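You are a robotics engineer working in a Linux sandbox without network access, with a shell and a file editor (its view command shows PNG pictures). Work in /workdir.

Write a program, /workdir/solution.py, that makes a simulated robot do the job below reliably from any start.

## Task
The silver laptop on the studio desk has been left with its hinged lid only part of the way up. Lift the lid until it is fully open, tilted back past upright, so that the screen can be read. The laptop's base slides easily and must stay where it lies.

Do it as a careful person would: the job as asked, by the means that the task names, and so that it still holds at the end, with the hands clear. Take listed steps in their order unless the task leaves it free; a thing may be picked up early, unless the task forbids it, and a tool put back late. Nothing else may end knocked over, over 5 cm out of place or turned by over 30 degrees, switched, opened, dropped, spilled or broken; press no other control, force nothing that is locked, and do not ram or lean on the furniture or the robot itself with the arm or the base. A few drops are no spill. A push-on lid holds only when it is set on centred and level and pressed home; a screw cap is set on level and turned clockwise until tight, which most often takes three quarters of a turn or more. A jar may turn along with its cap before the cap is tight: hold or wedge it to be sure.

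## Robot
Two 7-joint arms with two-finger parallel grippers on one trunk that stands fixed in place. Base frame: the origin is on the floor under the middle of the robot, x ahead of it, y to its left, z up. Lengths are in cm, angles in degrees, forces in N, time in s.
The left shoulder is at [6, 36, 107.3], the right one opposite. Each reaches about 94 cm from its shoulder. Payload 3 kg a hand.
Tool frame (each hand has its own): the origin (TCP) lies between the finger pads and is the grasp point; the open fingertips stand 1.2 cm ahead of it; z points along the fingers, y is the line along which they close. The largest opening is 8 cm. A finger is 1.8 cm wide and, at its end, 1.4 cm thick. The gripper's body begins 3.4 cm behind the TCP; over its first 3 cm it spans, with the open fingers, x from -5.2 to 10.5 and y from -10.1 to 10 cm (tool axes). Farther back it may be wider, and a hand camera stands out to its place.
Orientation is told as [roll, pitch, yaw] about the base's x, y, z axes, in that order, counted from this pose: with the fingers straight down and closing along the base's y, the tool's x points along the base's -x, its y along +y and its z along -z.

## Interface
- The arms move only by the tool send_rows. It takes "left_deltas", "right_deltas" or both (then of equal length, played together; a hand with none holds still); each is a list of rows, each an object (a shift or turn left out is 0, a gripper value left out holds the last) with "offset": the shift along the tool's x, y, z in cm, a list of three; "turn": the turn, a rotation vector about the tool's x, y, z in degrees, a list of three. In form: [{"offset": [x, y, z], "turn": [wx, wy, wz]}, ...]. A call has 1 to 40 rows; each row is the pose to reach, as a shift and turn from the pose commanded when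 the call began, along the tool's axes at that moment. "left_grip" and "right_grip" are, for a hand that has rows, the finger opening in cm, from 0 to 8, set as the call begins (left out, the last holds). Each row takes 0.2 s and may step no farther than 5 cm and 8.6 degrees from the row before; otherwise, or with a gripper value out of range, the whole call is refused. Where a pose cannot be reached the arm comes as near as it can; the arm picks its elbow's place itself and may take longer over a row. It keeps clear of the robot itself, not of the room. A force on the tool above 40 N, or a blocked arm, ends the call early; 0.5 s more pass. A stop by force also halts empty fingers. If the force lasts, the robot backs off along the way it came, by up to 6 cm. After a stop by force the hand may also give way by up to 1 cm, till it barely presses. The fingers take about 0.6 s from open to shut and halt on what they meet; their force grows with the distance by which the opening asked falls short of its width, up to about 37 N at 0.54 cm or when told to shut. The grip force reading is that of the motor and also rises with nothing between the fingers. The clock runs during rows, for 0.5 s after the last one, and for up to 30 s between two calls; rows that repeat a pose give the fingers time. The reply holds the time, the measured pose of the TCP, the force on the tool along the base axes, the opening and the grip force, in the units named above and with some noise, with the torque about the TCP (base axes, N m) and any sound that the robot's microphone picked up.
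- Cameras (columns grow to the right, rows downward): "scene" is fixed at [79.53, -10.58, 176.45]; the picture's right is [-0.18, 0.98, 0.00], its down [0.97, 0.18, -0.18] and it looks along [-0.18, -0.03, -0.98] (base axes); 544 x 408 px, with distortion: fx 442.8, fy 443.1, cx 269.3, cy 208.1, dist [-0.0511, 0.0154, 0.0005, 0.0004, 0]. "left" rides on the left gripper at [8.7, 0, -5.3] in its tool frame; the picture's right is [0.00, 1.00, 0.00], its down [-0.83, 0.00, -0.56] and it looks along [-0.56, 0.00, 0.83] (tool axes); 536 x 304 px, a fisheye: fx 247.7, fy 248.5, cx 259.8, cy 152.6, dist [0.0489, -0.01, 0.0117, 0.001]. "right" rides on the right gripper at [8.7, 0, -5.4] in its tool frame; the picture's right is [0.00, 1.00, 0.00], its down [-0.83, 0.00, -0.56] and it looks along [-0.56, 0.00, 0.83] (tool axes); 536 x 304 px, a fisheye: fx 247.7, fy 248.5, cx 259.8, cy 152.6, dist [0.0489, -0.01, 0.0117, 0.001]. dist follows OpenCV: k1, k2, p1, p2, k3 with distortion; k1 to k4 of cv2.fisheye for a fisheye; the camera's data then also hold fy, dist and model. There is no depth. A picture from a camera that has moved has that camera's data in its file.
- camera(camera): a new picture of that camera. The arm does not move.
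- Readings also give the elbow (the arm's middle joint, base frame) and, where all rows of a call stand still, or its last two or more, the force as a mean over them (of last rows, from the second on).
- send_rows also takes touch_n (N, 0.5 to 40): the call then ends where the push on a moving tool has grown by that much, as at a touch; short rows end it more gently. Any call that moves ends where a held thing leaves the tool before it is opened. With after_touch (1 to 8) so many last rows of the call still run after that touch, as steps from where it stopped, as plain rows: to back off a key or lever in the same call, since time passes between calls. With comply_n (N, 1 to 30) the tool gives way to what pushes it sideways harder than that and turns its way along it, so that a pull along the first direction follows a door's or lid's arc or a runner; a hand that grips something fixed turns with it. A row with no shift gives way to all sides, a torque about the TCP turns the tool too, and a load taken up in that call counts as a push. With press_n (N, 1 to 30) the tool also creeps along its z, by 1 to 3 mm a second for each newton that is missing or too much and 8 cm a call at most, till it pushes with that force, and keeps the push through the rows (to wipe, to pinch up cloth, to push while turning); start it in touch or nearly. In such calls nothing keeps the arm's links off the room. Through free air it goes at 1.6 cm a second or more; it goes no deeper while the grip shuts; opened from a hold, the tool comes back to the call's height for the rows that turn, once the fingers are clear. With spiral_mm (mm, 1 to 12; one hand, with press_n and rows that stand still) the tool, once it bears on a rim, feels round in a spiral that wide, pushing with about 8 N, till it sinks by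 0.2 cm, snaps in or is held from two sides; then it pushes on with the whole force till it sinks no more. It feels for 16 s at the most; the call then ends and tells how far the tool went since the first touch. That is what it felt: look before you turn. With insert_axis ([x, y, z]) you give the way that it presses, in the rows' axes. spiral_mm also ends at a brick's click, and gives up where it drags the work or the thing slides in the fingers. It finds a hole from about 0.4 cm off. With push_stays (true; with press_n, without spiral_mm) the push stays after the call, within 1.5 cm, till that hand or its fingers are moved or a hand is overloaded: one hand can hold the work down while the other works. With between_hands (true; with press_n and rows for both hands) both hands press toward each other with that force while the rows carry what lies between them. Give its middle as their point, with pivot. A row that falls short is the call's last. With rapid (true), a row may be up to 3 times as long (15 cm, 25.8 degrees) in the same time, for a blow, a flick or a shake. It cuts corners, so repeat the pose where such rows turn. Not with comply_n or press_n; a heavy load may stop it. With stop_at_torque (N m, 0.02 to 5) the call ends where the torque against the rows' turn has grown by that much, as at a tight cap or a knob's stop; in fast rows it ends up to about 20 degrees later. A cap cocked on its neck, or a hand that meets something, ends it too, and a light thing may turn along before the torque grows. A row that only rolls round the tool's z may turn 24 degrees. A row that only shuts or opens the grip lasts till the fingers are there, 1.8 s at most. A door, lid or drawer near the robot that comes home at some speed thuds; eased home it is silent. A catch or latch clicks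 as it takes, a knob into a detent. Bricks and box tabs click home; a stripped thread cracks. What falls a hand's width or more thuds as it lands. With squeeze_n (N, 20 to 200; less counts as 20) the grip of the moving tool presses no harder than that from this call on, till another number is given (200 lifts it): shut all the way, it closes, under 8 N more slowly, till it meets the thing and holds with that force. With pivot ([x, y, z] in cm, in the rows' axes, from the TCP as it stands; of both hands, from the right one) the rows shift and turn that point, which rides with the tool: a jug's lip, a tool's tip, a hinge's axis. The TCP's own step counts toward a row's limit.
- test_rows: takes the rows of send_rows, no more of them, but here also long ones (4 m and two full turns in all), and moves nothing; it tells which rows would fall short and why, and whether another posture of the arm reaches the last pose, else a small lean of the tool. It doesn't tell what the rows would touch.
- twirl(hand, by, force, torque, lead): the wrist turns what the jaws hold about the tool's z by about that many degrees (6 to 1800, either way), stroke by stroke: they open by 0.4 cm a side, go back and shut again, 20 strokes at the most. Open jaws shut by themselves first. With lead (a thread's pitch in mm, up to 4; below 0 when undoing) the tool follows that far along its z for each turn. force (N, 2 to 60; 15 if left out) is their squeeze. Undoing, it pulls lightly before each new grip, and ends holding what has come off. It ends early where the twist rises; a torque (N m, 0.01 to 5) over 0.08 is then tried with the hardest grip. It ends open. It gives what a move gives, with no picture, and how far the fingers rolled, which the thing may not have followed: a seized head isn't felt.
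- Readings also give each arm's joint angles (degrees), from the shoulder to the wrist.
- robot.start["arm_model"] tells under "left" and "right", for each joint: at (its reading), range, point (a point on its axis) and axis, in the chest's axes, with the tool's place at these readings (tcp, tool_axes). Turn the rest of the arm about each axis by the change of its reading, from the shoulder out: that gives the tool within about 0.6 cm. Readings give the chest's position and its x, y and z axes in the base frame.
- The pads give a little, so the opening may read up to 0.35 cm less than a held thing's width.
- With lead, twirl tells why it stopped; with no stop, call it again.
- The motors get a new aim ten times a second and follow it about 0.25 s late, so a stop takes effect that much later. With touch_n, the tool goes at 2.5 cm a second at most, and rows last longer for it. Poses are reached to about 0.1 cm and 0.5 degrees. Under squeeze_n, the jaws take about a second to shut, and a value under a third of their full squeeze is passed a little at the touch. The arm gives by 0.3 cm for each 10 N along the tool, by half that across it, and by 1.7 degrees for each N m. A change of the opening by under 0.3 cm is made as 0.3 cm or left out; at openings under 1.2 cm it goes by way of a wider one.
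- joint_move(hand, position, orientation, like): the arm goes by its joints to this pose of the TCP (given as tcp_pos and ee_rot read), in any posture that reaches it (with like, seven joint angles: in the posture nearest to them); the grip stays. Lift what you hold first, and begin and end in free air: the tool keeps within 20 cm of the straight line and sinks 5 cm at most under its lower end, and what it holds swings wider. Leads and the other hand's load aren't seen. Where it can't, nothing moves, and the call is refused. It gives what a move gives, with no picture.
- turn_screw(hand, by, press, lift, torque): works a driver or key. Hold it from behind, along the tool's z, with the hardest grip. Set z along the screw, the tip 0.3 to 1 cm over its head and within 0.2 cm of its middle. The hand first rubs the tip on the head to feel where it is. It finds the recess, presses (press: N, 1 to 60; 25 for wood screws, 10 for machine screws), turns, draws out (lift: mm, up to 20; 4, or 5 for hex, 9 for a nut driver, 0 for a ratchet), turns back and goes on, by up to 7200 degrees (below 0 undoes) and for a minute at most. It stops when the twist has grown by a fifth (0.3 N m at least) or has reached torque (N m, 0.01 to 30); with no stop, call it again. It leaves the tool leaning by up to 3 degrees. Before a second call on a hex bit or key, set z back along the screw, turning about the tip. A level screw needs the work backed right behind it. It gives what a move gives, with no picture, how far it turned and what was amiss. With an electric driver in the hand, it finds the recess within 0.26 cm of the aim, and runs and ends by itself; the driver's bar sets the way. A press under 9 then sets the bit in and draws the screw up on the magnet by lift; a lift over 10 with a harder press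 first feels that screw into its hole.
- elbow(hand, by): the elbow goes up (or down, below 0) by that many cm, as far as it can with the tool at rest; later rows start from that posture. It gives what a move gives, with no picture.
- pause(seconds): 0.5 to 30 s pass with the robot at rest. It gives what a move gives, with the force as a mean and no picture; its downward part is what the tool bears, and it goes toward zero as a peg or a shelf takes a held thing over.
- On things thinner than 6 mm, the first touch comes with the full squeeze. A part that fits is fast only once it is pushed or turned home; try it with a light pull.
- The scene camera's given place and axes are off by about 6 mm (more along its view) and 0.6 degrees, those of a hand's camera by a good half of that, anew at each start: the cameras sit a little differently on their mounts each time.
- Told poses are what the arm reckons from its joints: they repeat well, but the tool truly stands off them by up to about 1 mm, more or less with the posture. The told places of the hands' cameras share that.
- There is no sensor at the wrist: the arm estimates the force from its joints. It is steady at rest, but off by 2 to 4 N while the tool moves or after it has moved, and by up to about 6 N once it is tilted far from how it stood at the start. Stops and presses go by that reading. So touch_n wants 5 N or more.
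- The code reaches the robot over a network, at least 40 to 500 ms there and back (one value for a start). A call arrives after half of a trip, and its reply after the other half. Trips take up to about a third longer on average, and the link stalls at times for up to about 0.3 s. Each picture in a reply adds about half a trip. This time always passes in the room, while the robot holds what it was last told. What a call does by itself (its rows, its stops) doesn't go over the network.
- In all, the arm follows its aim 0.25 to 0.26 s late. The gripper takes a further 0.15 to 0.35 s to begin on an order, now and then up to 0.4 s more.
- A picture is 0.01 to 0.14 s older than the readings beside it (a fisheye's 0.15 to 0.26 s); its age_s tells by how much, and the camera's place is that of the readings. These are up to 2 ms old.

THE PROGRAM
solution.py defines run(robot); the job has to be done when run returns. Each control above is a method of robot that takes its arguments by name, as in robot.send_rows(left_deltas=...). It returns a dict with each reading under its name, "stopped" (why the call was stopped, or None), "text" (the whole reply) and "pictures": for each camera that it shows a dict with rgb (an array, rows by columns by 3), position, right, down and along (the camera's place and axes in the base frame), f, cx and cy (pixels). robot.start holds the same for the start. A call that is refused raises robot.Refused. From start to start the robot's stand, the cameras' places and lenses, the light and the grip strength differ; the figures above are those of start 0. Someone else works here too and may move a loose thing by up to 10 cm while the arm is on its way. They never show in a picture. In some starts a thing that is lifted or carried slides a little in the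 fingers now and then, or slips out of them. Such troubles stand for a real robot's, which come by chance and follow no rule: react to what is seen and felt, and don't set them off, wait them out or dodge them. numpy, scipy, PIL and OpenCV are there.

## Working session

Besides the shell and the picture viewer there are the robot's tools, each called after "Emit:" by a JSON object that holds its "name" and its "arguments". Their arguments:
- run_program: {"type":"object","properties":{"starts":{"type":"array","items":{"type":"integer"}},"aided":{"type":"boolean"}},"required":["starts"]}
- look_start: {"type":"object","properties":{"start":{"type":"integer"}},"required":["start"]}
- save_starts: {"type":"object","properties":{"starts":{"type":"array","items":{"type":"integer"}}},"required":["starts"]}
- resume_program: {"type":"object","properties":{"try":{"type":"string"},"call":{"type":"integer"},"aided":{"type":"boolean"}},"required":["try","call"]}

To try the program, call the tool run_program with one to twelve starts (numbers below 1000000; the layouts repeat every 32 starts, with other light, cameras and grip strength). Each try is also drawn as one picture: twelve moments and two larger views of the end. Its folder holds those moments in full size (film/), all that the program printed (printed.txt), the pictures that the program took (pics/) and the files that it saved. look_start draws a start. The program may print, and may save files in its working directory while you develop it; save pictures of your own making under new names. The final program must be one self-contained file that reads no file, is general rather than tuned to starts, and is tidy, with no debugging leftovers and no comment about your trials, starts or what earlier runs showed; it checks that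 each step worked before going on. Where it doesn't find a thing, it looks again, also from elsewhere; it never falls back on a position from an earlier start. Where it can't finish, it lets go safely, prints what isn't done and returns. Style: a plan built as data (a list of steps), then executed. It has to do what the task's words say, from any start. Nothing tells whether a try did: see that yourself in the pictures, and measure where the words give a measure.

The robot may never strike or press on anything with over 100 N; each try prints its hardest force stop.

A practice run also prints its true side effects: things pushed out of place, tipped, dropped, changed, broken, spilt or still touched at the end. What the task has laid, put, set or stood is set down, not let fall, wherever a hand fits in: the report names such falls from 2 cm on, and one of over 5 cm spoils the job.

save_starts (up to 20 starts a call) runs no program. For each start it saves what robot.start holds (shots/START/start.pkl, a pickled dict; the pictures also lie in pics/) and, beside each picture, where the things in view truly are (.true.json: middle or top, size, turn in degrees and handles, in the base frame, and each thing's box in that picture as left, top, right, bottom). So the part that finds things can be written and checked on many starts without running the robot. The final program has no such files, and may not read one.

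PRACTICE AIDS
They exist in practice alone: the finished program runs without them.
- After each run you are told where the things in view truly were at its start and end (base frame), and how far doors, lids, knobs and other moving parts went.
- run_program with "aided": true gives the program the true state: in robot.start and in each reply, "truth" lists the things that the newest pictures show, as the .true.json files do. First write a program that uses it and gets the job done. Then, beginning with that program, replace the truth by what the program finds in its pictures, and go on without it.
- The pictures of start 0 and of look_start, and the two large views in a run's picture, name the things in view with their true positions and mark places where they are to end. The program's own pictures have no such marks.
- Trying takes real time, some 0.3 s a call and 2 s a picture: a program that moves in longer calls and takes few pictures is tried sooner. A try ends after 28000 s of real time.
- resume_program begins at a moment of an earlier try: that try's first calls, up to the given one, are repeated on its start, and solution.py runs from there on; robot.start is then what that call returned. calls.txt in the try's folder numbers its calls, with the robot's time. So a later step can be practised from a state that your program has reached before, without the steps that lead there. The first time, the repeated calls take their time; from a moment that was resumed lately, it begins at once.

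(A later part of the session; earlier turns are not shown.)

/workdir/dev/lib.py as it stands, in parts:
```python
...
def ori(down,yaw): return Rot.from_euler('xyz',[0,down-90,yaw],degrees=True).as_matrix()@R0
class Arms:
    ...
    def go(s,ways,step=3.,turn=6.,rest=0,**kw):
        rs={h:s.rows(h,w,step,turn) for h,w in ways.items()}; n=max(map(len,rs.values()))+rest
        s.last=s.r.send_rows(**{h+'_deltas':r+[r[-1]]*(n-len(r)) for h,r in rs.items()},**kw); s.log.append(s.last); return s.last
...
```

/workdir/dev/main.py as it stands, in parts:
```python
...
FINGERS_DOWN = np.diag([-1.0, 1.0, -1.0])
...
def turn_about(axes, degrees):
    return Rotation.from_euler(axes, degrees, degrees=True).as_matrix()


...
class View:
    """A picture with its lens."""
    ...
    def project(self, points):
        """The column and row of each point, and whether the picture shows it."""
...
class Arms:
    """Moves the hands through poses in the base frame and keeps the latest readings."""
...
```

Emit:
{"name": "run_program", "arguments": {"starts": [0,1,2], "aided": true}}

```text
start 0: the program crashed; ended at 70 s after 28 calls; force stops 0; side effects: none; picture: runs/007_start0/film.png
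truly, at the start (base frame, cm): laptop lid middle [73.9, -2.0, 83.3], turned to 34.0 degrees (shut 0.0, open 110.0)
truly, at the end (base frame, cm): laptop lid middle [86.1, -2.2, 87.2], turned to 110.0 degrees (shut 0.0, open 110.0); laptop middle [72.0, -2.0, 76.5], turned -91.0 degrees; computer mouse middle [75.5, 30.5, 77.3], turned -125.0 degrees; equaliser air knob middle [91.4, -18.7, 82.1], turned to 135.0 degrees (shut 0.0, open 270.0); equaliser bite knob middle [93.1, -13.2, 82.1], turned to 135.0 degrees (shut 0.0, open 270.0)
truly, parts that move: laptop lid turns from 0 (shut) to 110 (open) degrees: 34 at the start, 34 to 110 on the way, 110 at the end; equaliser air knob turns from 0 (shut) to 270 (open) degrees: 135 at the start, 135 to 135 on the way, 135 at the end; equaliser bite knob turns from 0 (shut) to 270 (open) degrees: 135 at the start, 135 to 135 on the way, 135 at the end; equaliser body knob turns from 0 (shut) to 270 (open) degrees: 135 at the start, 135 to 135 on the way, 135 at the end; equaliser bass knob turns from 0 (shut) to 270 (open) degrees: 135 at the start, 135 to 135 on the way, 135 at the end; compressor makeup knob turns from 0 (shut) to 270 (open) degrees: 0 at the start, 0 to 0 on the way, 0 at the end; compressor attack dial turns from 0 (shut) to 180 (open) degrees: 0 at the start, 0 to 0 on the way, 0 at the end; equaliser bypass switch turns from 0 (shut) to 50 (open) degrees: -0 at the start, -0 to -0 on the way, -0 at the end
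] F [-3.8, 5.8, 15.9] q [23, 41, 3, 107, -16, 23, 39]  71.8 [82.7, -2.1, 77.5] [72.2, -2.0, 76.6] -90.0
   45.8 r 34 [84.81, -11.16, 95.71] F [-0.7, -1.9, -0.9] q [-15, 56, 40, 77, -123, 14, 93]  102.8 [82.7, -2.1, 77.4] [72.2, -2.0, 76.6] -90.0
   51.6 r 40 [87.14, -11.27, 95.24] F [0.2, -0.7, -1.1] q [-13, 60, 38, 70, -116, 12, 86] stopped in row 25  110.0 [82.7, -2.1, 77.4] [72.2, -2.0, 76.6] -90.0
   53.2 r 40 [87.16, -11.27, 95.23] F [-0.1, -2.6, 0.4] q [-13, 60, 38, 70, -117, 12, 86] stopped in row 4 ( 110.0 [82.7, -2.1, 77.4] [72.2, -2.0, 76.6] -90.0
   54.9 r 4 [81.24, -11.36, 95.21] F [3.4, -2.1, 0.3] q [-20, 51, 44, 87, -132, 18, 103]  110.0 [82.7, -2.1, 77.5] [72.2, -2.0, 76.6] -90.0
   57.9 l 11 [65.22, 7.17, 78.93] F [1.1, 1.3, -2.0] q [23, 40, 3, 108, -16, 24, 39]  110.0 [82.5, -2.2, 77.3] [72.0, -2.0, 76.5] -91.0
   60.2 l 7 [59.37, 10.18, 89.07] F [3.3, 0.7, -2.3] q [21, 19, 5, 125, -13, 28, 37]  110.0 [82.5, -2.2, 77.3] [72.0, -2.0, 76.5] -91.0
   63.2 l 11 [53.96, 20.25, 111.03] F [0.6, 0.1, -1.9] q [16, -19, 2, 141, 4, 35, -7]  110.0 [82.5, -2.2, 77.3] [72.0, -2.0, 76.5] -91.0
   67.1 r 14 [59.1, -21.32, 107.54] F [1.4, -1.7, 0.8] q [-100, 22, 114, 138, -40, 26, 22] stopped in row 11  110.0 [82.5, -2.2, 77.3] [72.0, -2.0, 76.5] -91.0
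Could not take the hands away: a move was stopped (stopped in row 11 (right hand): the arm was blocked (forearm on something outside); the commanded pose is now the measured one).
   68.5 r 5 [57.36, -21.19, 107.57] F [2.5, -1.4, 0.9] q [-104, 25, 119, 141, -44, 26, 25] stopped in row 3 ( 110.0 [82.5, -2.2, 77.3] [72.0, -2.0, 76.5] -91.0
   70.3 r 4 [57.15, -21.15, 107.57] F [1.4, -0.9, 0.3] q [-107, 24, 122, 142, -40, 25, 23] stopped in row 2 ( 110.0 [82.5, -2.2, 77.3] [72.0, -2.0, 76.5] -91.0
Could not take the hands away: a move was stopped (stopped in row 2 (right hand): the arm was blocked (forearm on something outside); the commanded pose is now the measured one).
Not done: the lid is not known to be fully open.
Traceback (most recent call last):
  File "solution.py", line 544, in run
    finally: _pk.dump(_LOG, open('looks.pkl', 'wb'))
             ~~~~~~~~^^^^^^^^^^^^^^^^^^^^^^^^^^^^^^^
_pickle.PicklingError: Can't pickle <class '<run_path>.Laptop'>: import of module '<run_path>' failed

start 1: the program crashed; ended at 88 s after 73 calls; force stops 0; side effects: none; picture: runs/007_start1/film.png
truly, at the start (base frame, cm): laptop lid middle [78.9, 3.0, 83.3], turned to 34.0 degrees (shut 0.0, open 110.0)
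truly, at the end (base frame, cm): laptop lid middle [84.7, 3.1, 87.0], turned to 66.2 degrees (shut 0.0, open 110.0); computer mouse middle [80.5, 35.5, 77.3], turned -125.0 degrees; laptop middle [78.4, 3.8, 76.5], turned -96.0 degrees; keyboard number pad plus key middle [83.5, 49.2, 77.0], slid to -0.0 (shut 0.0, open 0.2)
truly, parts that move: laptop lid turns from 0 (shut) to 110 (open) degrees: 34 at the start, 34 to 66.2 on the way, 66.2 at the end; transport bounce button slides from 0 (shut) to 3 (open) mm: -0 at the start, -0 to -0 on the way, -0 at the end; transport click button slides from 0 (shut) to 3 (open) mm: -0 at the start, -0 to -0 on the way, -0 at the end; equaliser body knob turns from 0 (shut) to 270 (open) degrees: 135 at the start, 135 to 135 on the way, 135 at the end; equaliser bass knob turns from 0 (shut) to 270 (open) degrees: 135 at the start, 135 to 135 on the way, 135 at the end; equaliser bite knob turns from 0 (shut) to 270 (open) degrees: 135 at the start, 135 to 135 on the way, 135 at the end; transport record button slides from 0 (shut) to 3 (open) mm: -0 at the start, -0 to -0 on the way, -0 at the end; keyboard number pad plus key slides from 0 (shut) to 2 (open) mm: -0 at the start, -0 to -0 on the way, -0 at the end
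-0.9, -1.2] q [14, 48, 0, 124, -10, -29, 3] stopped in row 11  66.2 [88.9, 2.7, 77.3] [78.4, 3.8, 76.5] -96.0
Could not slip the fingertips under the lid: a move was stopped (stopped in row 11 (left hand): the force on the tool changed by as much as was asked; the commanded pose now lies on the row's line, as far along as the tool got).
   70.0 l 4 [61.87, 19.17, 74.08] F [-2.1, 0.4, -1.2] q [9, 46, 6, 131, -2, -33, -7]  66.2 [88.9, 2.7, 77.3] [78.4, 3.8, 76.5] -96.0
   73.6 l 15 [63.12, 27.69, 110.56] F [-1.2, -0.1, -0.6] q [-59, -13, 63, 126, 31, 42, -43]  66.2 [88.9, 2.7, 77.3] [78.4, 3.8, 76.5] -96.0
  fit ['scene', 'left', 'right'] 1 first 0.96 best 0.96 [89.45, 2.66, 76.52, -6.35, -1.66]
   75.4 l 3 [63.12, 27.7, 110.55] F [-1.2, 0.0, -0.7] q [-59, -13, 63, 126, 31, 42, -43]  66.2 [88.9, 2.7, 77.3] [78.4, 3.8, 76.5] -96.0
   75.4 r 3 [58.21, -15.97, 110.56] F [-0.1, -0.7, -0.8] q [10, -10, 11, 132, -1, 35, 6]  66.2 [88.9, 2.7, 77.3] [78.4, 3.8, 76.5] -96.0
  fit ['scene', 'left', 'right'] 1 first 0.95 best 0.95 [89.44, 2.67, 76.54, -6.34, -1.72]
   79.8 l 15 [60.66, 19.16, 74.21] F [-1.0, -0.3, -1.9] q [18, 43, -4, 132, -13, -28, 8]  66.2 [88.9, 2.7, 77.3] [78.4, 3.8, 76.5] -96.0
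  fit ['scene', 'left', 'right'] 1 first 0.95 best 0.95 [89.01, 3.19, 76.54, -6.39, -1.99]
   83.3 l 21 [65.21, 18.69, 74.1] F [-1.2, -0.1, -1.5] q [16, 48, -3, 124, -14, -29, 8] stopped in row 12  66.2 [88.9, 2.7, 77.3] [78.4, 3.8, 76.5] -96.0
Could not slip the fingertips under the lid: a move was stopped (stopped in row 12 (left hand): the force on the tool changed by as much as was asked; the commanded pose now lies on the row's line, as far along as the tool got).
   84.6 l 5 [62.41, 19.01, 74.11] F [0.2, -0.2, -0.5] q [6, 47, 11, 130, 2, -33, -13]  66.2 [88.9, 2.7, 77.3] [78.4, 3.8, 76.5] -96.0
   88.2 l 15 [63.02, 27.7, 110.58] F [-0.4, -1.0, -1.2] q [-49, -10, 54, 127, 26, 40, -39]  66.2 [88.9, 2.7, 77.3] [78.4, 3.8, 76.5] -96.0
Not done: the lid is not known to be fully open.
Traceback (most recent call last):
  File "solution.py", line 544, in run
    finally: _pk.dump(_LOG, open('looks.pkl', 'wb'))
             ~~~~~~~~^^^^^^^^^^^^^^^^^^^^^^^^^^^^^^^
_pickle.PicklingError: Can't pickle <class '<run_path>.Laptop'>: import of module '<run_path>' failed

start 2: the program crashed; ended at 59 s after 29 calls; force stops 0; side effects: none; picture: runs/007_start2/film.png
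truly, at the start (base frame, cm): laptop lid middle [78.9, -2.0, 83.3], turned to 34.0 degrees (shut 0.0, open 110.0)
truly, at the end (base frame, cm): laptop lid middle [91.1, -2.2, 87.2], turned to 110.0 degrees (shut 0.0, open 110.0); computer mouse middle [80.5, 30.5, 77.3], turned -125.0 degrees; laptop middle [77.0, -1.9, 76.5], turned -91.0 degrees
truly, parts that move: laptop lid turns from 0 (shut) to 110 (open) degrees: 34 at the start, 34 to 110 on the way, 110 at the end; equaliser air knob turns from 0 (shut) to 270 (open) degrees: 135 at the start, 135 to 135 on the way, 135 at the end; equaliser bite knob turns from 0 (shut) to 270 (open) degrees: 135 at the start, 135 to 135 on the way, 135 at the end; equaliser body knob turns from 0 (shut) to 270 (open) degrees: 135 at the start, 135 to 135 on the way, 135 at the end; equaliser bass knob turns from 0 (shut) to 270 (open) degrees: 135 at the start, 135 to 135 on the way, 135 at the end; compressor makeup knob turns from 0 (shut) to 270 (open) degrees: 0 at the start, 0 to 0 on the way, 0 at the end; compressor attack dial turns from 0 (shut) to 180 (open) degrees: 0 at the start, 0 to 0 on the way, 0 at the end; compressor ratio dial turns from 0 (shut) to 180 (open) degrees: 0 at the start, 0 to 0 on the way, 0 at the end
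.0
   22.2 r 31 [80.13, -11.57, 95.38] F [-2.2, -1.9, -5.5] q [29, 41, -19, 101, -32, -14, 40]  72.8 [87.7, -2.0, 77.5] [77.2, -2.0, 76.6] -90.0
  fit ['scene', 'left'] 1 first 0.81 best 0.81 [88.01, -2.23, 77.1, -0.04, 72.69]
   26.1 l 15 [70.53, 6.88, 80.49] F [0.1, -2.1, -1.5] q [24, 45, 1, 96, -10, 30, 32]  72.9 [87.7, -2.0, 77.5] [77.2, -2.0, 76.6] -90.0
   30.2 l 29 [70.43, 6.88, 78.45] F [-0.3, -1.1, 0.7] q [24, 47, 1, 95, -10, 29, 32] stopped in row 18  72.9 [87.7, -2.0, 77.4] [77.2, -2.0, 76.6] -90.0
   32.6 l 9 [70.45, 6.86, 78.41] F [-7.0, 0.7, 15.6] q [24, 47, 1, 95, -10, 28, 32]  72.9 [87.7, -2.1, 77.5] [77.2, -2.0, 76.6] -90.0
   40.0 r 34 [90.21, -11.5, 95.89] F [-1.6, -1.4, -1.8] q [17, 58, -7, 71, -31, -10, 35]  104.0 [87.7, -2.0, 77.4] [77.2, -2.0, 76.6] -90.0
   45.0 r 40 [92.23, -11.48, 95.47] F [-3.1, -2.5, -1.4] q [14, 63, -4, 62, -31, -6, 32] stopped in row 22  110.0 [87.7, -2.1, 77.4] [77.2, -2.0, 76.6] -90.0
   46.4 r 40 [92.25, -11.5, 95.48] F [-4.8, -1.9, -0.7] q [13, 63, -1, 62, -31, -6, 31] stopped in row 4 ( 110.0 [87.7, -2.1, 77.4] [77.2, -2.0, 76.6] -90.0
   47.7 r 4 [86.42, -11.46, 95.41] F [1.5, -1.8, -1.3] q [26, 52, -18, 84, -26, -18, 38]  110.0 [87.7, -2.1, 77.5] [77.2, -2.0, 76.6] -90.0
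   50.5 l 11 [70.45, 6.9, 79.01] F [1.2, -2.0, -2.3] q [24, 46, 1, 95, -10, 30, 32]  110.0 [87.5, -2.1, 77.3] [77.0, -1.9, 76.5] -91.0
   52.5 l 7 [64.51, 10.04, 89.11] F [0.3, -1.4, -2.5] q [23, 25, 2, 115, -9, 31, 32]  110.0 [87.5, -2.1, 77.3] [77.0, -1.9, 76.5] -91.0
   55.2 l 11 [59.08, 19.92, 111.34] F [1.2, -3.0, -3.1] q [15, -11, 2, 132, 4, 36, -8]  110.0 [87.5, -2.1, 77.3] [77.0, -1.9, 76.5] -91.0
   58.6 r 14 [58.96, -24.07, 111.19] F [0.7, -0.5, -0.8] q [-38, -19, 48, 133, 28, 40, -29]  110.0 [87.5, -2.1, 77.3] [77.0, -1.9, 76.5] -91.0
  fit ['scene', 'left', 'right'] 1 first 1.00 best 1.00 [87.85, -2.2, 77.13, -1.06, 109.73]
The lid is open to its stop, at 110 degrees.
The base stayed in place (measured shift 0.2 cm, turn 1.0 degrees).
Traceback (most recent call last):
  File "solution.py", line 544, in run
    finally: _pk.dump(_LOG, open('looks.pkl', 'wb'))
             ~~~~~~~~^^^^^^^^^^^^^^^^^^^^^^^^^^^^^^^
_pickle.PicklingError: Can't pickle <class '<run_path>.Laptop'>: import of module '<run_path>' failed
```

```bash
cd /workdir; head -32 runs/007_start1/printed.txt | cut -c1-200; echo; head -14 runs/007_start0/printed.txt | cut -c1-200
```

```text
  fit ['scene', 'left', 'right'] 16 first 0.86 best 0.95 [87.81, 3.23, 77.05, -0.31, 33.92]
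    6.6 l 9 [58.93, 25.38, 111.12] F [-1.8, -0.4, -0.4] q [9, -13, 2, 135, 8, 36, -17]  34.0 [87.7, 2.9, 77.5] [77.2, 3.0, 76.6] -90.0
    6.6 r 9 [58.67, -18.6, 111.1] F [1.2, -2.6, 0.2] q [11, -11, 7, 132, 5, 36, -7]  34.0 [87.7, 2.9, 77.5] [77.2, 3.0, 76.6] -90.0
  fit ['scene', 'left', 'right'] 1 first 0.95 best 0.95 [88.01, 3.01, 77.04, -0.33, 33.97]
   10.2 l 12 [59.53, 12.6, 86.21] F [-0.7, -0.8, 0.2] q [44, 25, -23, 138, -18, -13, 29]  34.0 [87.7, 2.9, 77.5] [77.2, 3.0, 76.6] -90.0
  fit ['scene', 'left', 'right'] 1 first 0.90 best 0.90 [88.2, 3.06, 77.21, -0.27, 34.12]
   15.7 l 21 [69.5, 12.43, 86.03] F [-2.7, -1.0, -1.8] q [37, 38, -20, 121, -18, -20, 28]  34.0 [87.7, 2.9, 77.5] [77.2, 3.0, 76.6] -90.0
   22.5 l 31 [80.18, 12.5, 95.12] F [-3.8, -1.1, -6.4] q [26, 40, -13, 103, -20, -15, 27]  66.2 [88.9, 2.7, 77.3] [78.4, 3.8, 76.5] -96.0
  fit ['scene', 'right'] 1 first 0.84 best 0.84 [88.78, 3.17, 76.82, -6.13, 66.81]
Could not lift the lid clear of the palm rest: the base has shifted.
   24.3 l 4 [74.26, 12.61, 95.12] F [-1.7, -1.4, -2.3] q [36, 34, -22, 117, -15, -21, 26]  66.2 [88.9, 2.7, 77.3] [78.4, 3.8, 76.5] -96.0
   27.1 l 11 [59.06, 25.24, 111.01] F [0.8, -0.2, -0.9] q [-30, -16, 39, 134, 24, 39, -29]  66.2 [88.9, 2.7, 77.3] [78.4, 3.8, 76.5] -96.0
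  fit ['scene', 'left', 'right'] 17 first 0.54 best 0.95 [89.45, 2.81, 76.6, -6.37, -1.94]
   32.7 l 4 [63.12, 27.98, 110.59] F [1.4, -0.1, -0.4] q [-31, -7, 37, 127, 20, 39, -35]  66.2 [88.9, 2.7, 77.3] [78.4, 3.8, 76.5] -96.0
   32.7 r 4 [58.25, -15.82, 110.55] F [2.6, -0.3, 0.9] q [10, -10, 11, 132, -1, 35, 7]  66.2 [88.9, 2.7, 77.3] [78.4, 3.8, 76.5] -96.0
  fit ['scene', 'left', 'right'] 1 first 0.96 best 0.96 [89.4, 2.63, 76.59, -6.37, -1.98]
   36.9 l 15 [60.84, 19.06, 74.22] F [-0.6, -1.9, -1.2] q [7, 44, 11, 132, 6, -27, -15]  66.2 [88.9, 2.7, 77.3] [78.4, 3.8, 76.5] -96.0
  fit ['scene', 'left', 'right'] 1 first 0.95 best 0.95 [89.02, 3.19, 76.51, -6.43, -1.92]
   40.2 l 20 [65.19, 18.69, 74.13] F [-1.2, -2.2, -1.0] q [5, 49, 11, 124, 3, -29, -15] stopped in row 11  66.2 [88.9, 2.7, 77.3] [78.4, 3.8, 76.5] -96.0
Could not slip the fingertips under the lid: a move was stopped (stopped in row 11 (left hand): the force on the tool changed by as much as was asked; the commanded pose now lies on the row's line, as
   41.4 l 5 [62.43, 19.02, 74.02] F [-0.1, -0.6, -0.4] q [6, 47, 10, 130, 2, -33, -12]  66.2 [88.9, 2.7, 77.3] [78.4, 3.8, 76.5] -96.0
   45.0 l 15 [62.96, 27.77, 110.6] F [-0.4, 0.1, -0.3] q [-52, -11, 57, 127, 28, 41, -41]  66.2 [88.9, 2.7, 77.3] [78.4, 3.8, 76.5] -96.0
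  fit ['scene', 'left', 'right'] 1 first 0.96 best 0.96 [89.45, 2.65, 76.48, -6.4, -1.68]
   46.9 l 3 [63.04, 27.69, 110.49] F [-0.2, 0.5, -0.2] q [-52, -11, 57, 126, 27, 41, -40]  66.2 [88.9, 2.7, 77.3] [78.4, 3.8, 76.5] -96.0
   46.9 r 3 [58.2, -15.99, 110.44] F [-1.2, -0.5, 0.4] q [10, -10, 11, 132, -1, 34, 6]  66.2 [88.9, 2.7, 77.3] [78.4, 3.8, 76.5] -96.0
  fit ['scene', 'left', 'right'] 1 first 0.95 best 0.95 [89.43, 2.62, 76.53, -6.37, -1.72]
   51.1 l 15 [60.81, 19.33, 74.18] F [-0.5, -0.6, -1.5] q [15, 43, -1, 132, -9, -27, 2]  66.2 [88.9, 2.7, 77.3] [78.4, 3.8, 76.5] -96.0
  fit ['scene', 'left', 'right'] 1 first 0.94 best 0.94 [89.0, 3.18, 76.54, -6.37, -2.01]
   54.4 l 20 [65.2, 18.73, 74.04] F [-3.9, -0.4, -0.3] q [14, 48, 0, 124, -9, -29, 2] stopped in row 11  66.2 [88.9, 2.7, 77.3] [78.4, 3.8, 76.5] -96.0
Could not slip the fingertips under the lid: a move was stopped (stopped in row 11 (left hand): the force on the tool changed by as much as was asked; the commanded pose now lies on the row's line, as
   55.7 l 5 [62.3, 19.16, 74.09] F [-2.2, -0.8, -1.0] q [7, 47, 9, 130, 1, -33, -11]  66.2 [88.9, 2.7, 77.3] [78.4, 3.8, 76.5] -96.0
   59.3 l 15 [63.05, 27.72, 110.5] F [-1.4, -1.7, 0.2] q [-53, -11, 58, 127, 29, 41, -41]  66.2 [88.9, 2.7, 77.3] [78.4, 3.8, 76.5] -96.0

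  fit ['scene', 'left', 'right'] 16 first 0.77 best 0.99 [82.8, -2.08, 77.08, -0.12, 33.73]
    7.8 l 9 [53.83, 20.01, 111.04] F [1.2, 2.4, 0.2] q [18, -19, 1, 141, 3, 36, -6]  34.0 [82.7, -2.1, 77.5] [72.2, -2.0, 76.6] -90.0
    7.8 r 9 [53.68, -24.06, 111.12] F [1.9, -1.3, 1.1] q [11, -22, 2, 143, 7, 36, -13]  34.0 [82.7, -2.1, 77.5] [72.2, -2.0, 76.6] -90.0
  fit ['scene', 'left', 'right'] 1 first 0.94 best 0.94 [82.85, -1.86, 77.04, -0.15, 33.89]
   12.7 r 12 [54.47, -11.04, 86.28] F [1.6, -2.1, 1.2] q [18, 20, 1, 130, -108, 3, 112]  34.0 [82.7, -2.1, 77.5] [72.2, -2.0, 76.6] -90.0
  fit ['scene', 'left', 'right'] 1 first 0.99 best 0.99 [82.98, -1.98, 77.18, -0.22, 33.66]
   19.1 r 20 [64.24, -11.28, 86.0] F [1.8, -2.6, 0.9] q [-22, 38, 42, 117, -123, 20, 107]  34.0 [82.7, -2.1, 77.5] [72.2, -2.0, 76.6] -90.0
   26.2 r 31 [74.82, -11.13, 95.16] F [-0.9, -0.4, -2.9] q [-20, 40, 41, 101, -119, 16, 98]  71.5 [82.7, -2.0, 77.5] [72.2, -2.0, 76.6] -90.0
  fit ['scene', 'left'] 1 first 0.80 best 0.80 [82.43, -2.04, 77.15, -0.29, 71.72]
   31.0 l 15 [65.28, 7.18, 80.4] F [1.9, 1.7, -1.2] q [22, 38, 4, 108, -15, 25, 38]  71.7 [82.7, -2.0, 77.5] [72.2, -2.0, 76.6] -90.0
   35.6 l 30 [65.26, 7.1, 78.37] F [2.0, 2.6, -0.3] q [23, 41, 3, 107, -16, 24, 39] stopped in row 19  71.7 [82.7, -2.0, 77.4] [72.2, -2.0, 76.6] -90.0
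   38.2 l 9 [65.27, 7.08, 78.34] F [-3.8, 5.8, 15.9] q [23, 41, 3, 107, -16, 23, 39]  71.8 [82.7, -2.1, 77.5] [72.2, -2.0, 76.6] -90.0
   45.8 r 34 [84.81, -11.16, 95.71] F [-0.7, -1.9, -0.9] q [-15, 56, 40, 77, -123, 14, 93]  102.8 [82.7, -2.1, 77.4] [72.2, -2.0, 76.6] -90.0
   51.6 r 40 [87.14, -11.27, 95.24] F [0.2, -0.7, -1.1] q [-13, 60, 38, 70, -116, 12, 86] stopped in row 25  110.0 [82.7, -2.1, 77.4] [72.2, -2.0, 76.6] -90.0
```

View /workdir/runs/007_start1/film.png

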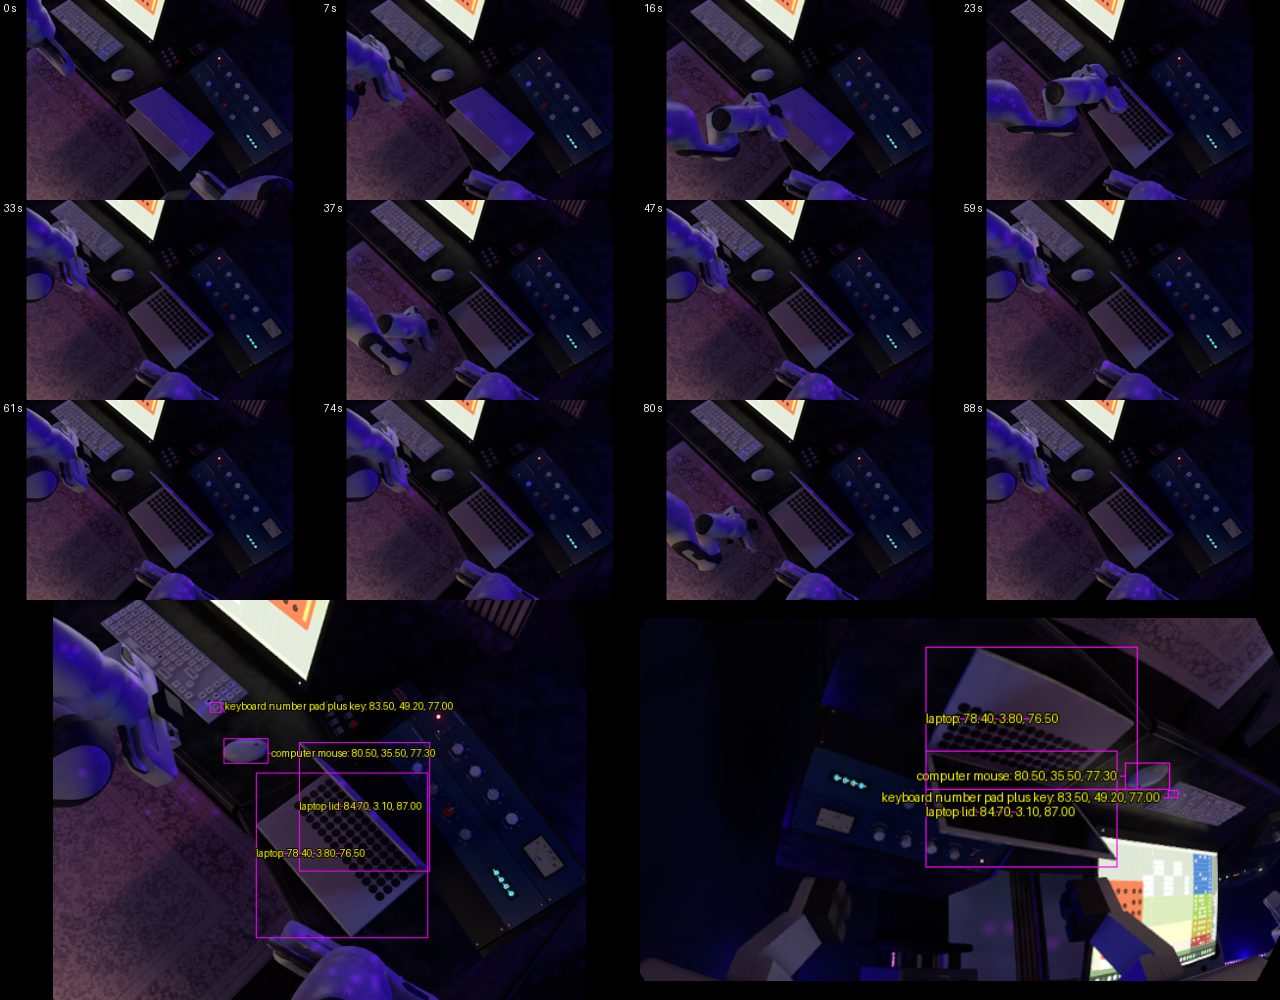

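```bash
cd /workdir; cat > dev/e3.py <<'E'
CASES={49.76:('left',9,0),56.68:('left',9,0),51.96:('left',9,4),58.25:('right',13,0),61.13:('right',9,-4),50.76:('right',9,4)}
def run(robot):
    A=Arms(robot)
    h,off,dr=CASES[robot.start['left_tcp_pos'][0]]; s=1 if h=='left' else -1
    lid=[t for t in robot.start['truth'] if t['name']=='laptop lid'][0]; px,cy,pz=lid['pivot']
    def at(th,back=0):
        t=np.radians(th); R=ori(np.interp(th,[34,100],[48,30])+back,-s*22); r=18.6+dr*np.radians(np.clip(th,30,60)-30)+(1 if dr<0 else 0)
        tip=np.array([px-r*np.cos(t)-back,cy+s*off,pz+r*np.sin(t)]); return tip-R@[-.9,0,1.2],R
    print(h,off,dr)
    A.go({h:[at(27,10)]},rest=2,**{h+'_grip':0}); A.go({h:[at(27)]},step=1)
    prev=27
    for th in range(33,76,6):
        l=A.go({h:[at(a) for a in np.arange(prev+1,th+.1,1)]}); prev=th
        T={t['name']:t for t in l['truth']}; d=T.get('laptop lid',{}); b=T.get('laptop',{})
        print(th,d.get('now'),d.get('pivot'),d.get('axis'),l[h+'_contact_force'],[round(a) for a in l[h+'_joint angles']])
E
cat dev/lib.py dev/e3.py > solution.py
cat > dev/box.py <<'E'
import sys,pickle; sys.path.insert(0,'dev')
from main import *
L=pickle.load(open('runs/006_start1/log.pkl','rb')); out=[]; last=None; k=0
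for r in L:
    if 't' in r: last=r
    for c,p in r.get('pictures',{}).items():
        k+=1
        if (k,c) in((4,'right'),(9,'left')):
            h='left' if c=='right' else 'right'
            o=np.array(last[h+'_tcp_pos']); R=turn_about('xyz',last[h+'_ee_rot'])@FINGERS_DOWN
            v=View('x',p); xs,zs=np.meshgrid(np.arange(-14,14,.04),np.arange(-20,4,.04))
            P=o+np.stack([xs,0*xs,zs],-1)@R.T; col,row,_=v.project(P)
            im=cv2.remap((255*(p['rgb'][...,::-1]/255.)**.5).astype(np.uint8),col.astype('f4'),row.astype('f4'),cv2.INTER_CUBIC)
            for x in range(-14,14,2): im[::4,int((x+14)/.04)]=(0,255,0) if x else (0,0,255)
            for z in range(-20,4,2): im[int((z+20)/.04),::4]=(0,255,0) if z else (0,0,255)
            print((v.origin-o)@R); out.append(im)
cv2.imwrite('dev/b.png',np.hstack(out))
E
python3 dev/box.py
```

```text
[  9.39 -41.3   -9.4 ]
[ -3.89268721  38.2295935  -17.6012405 ]
```

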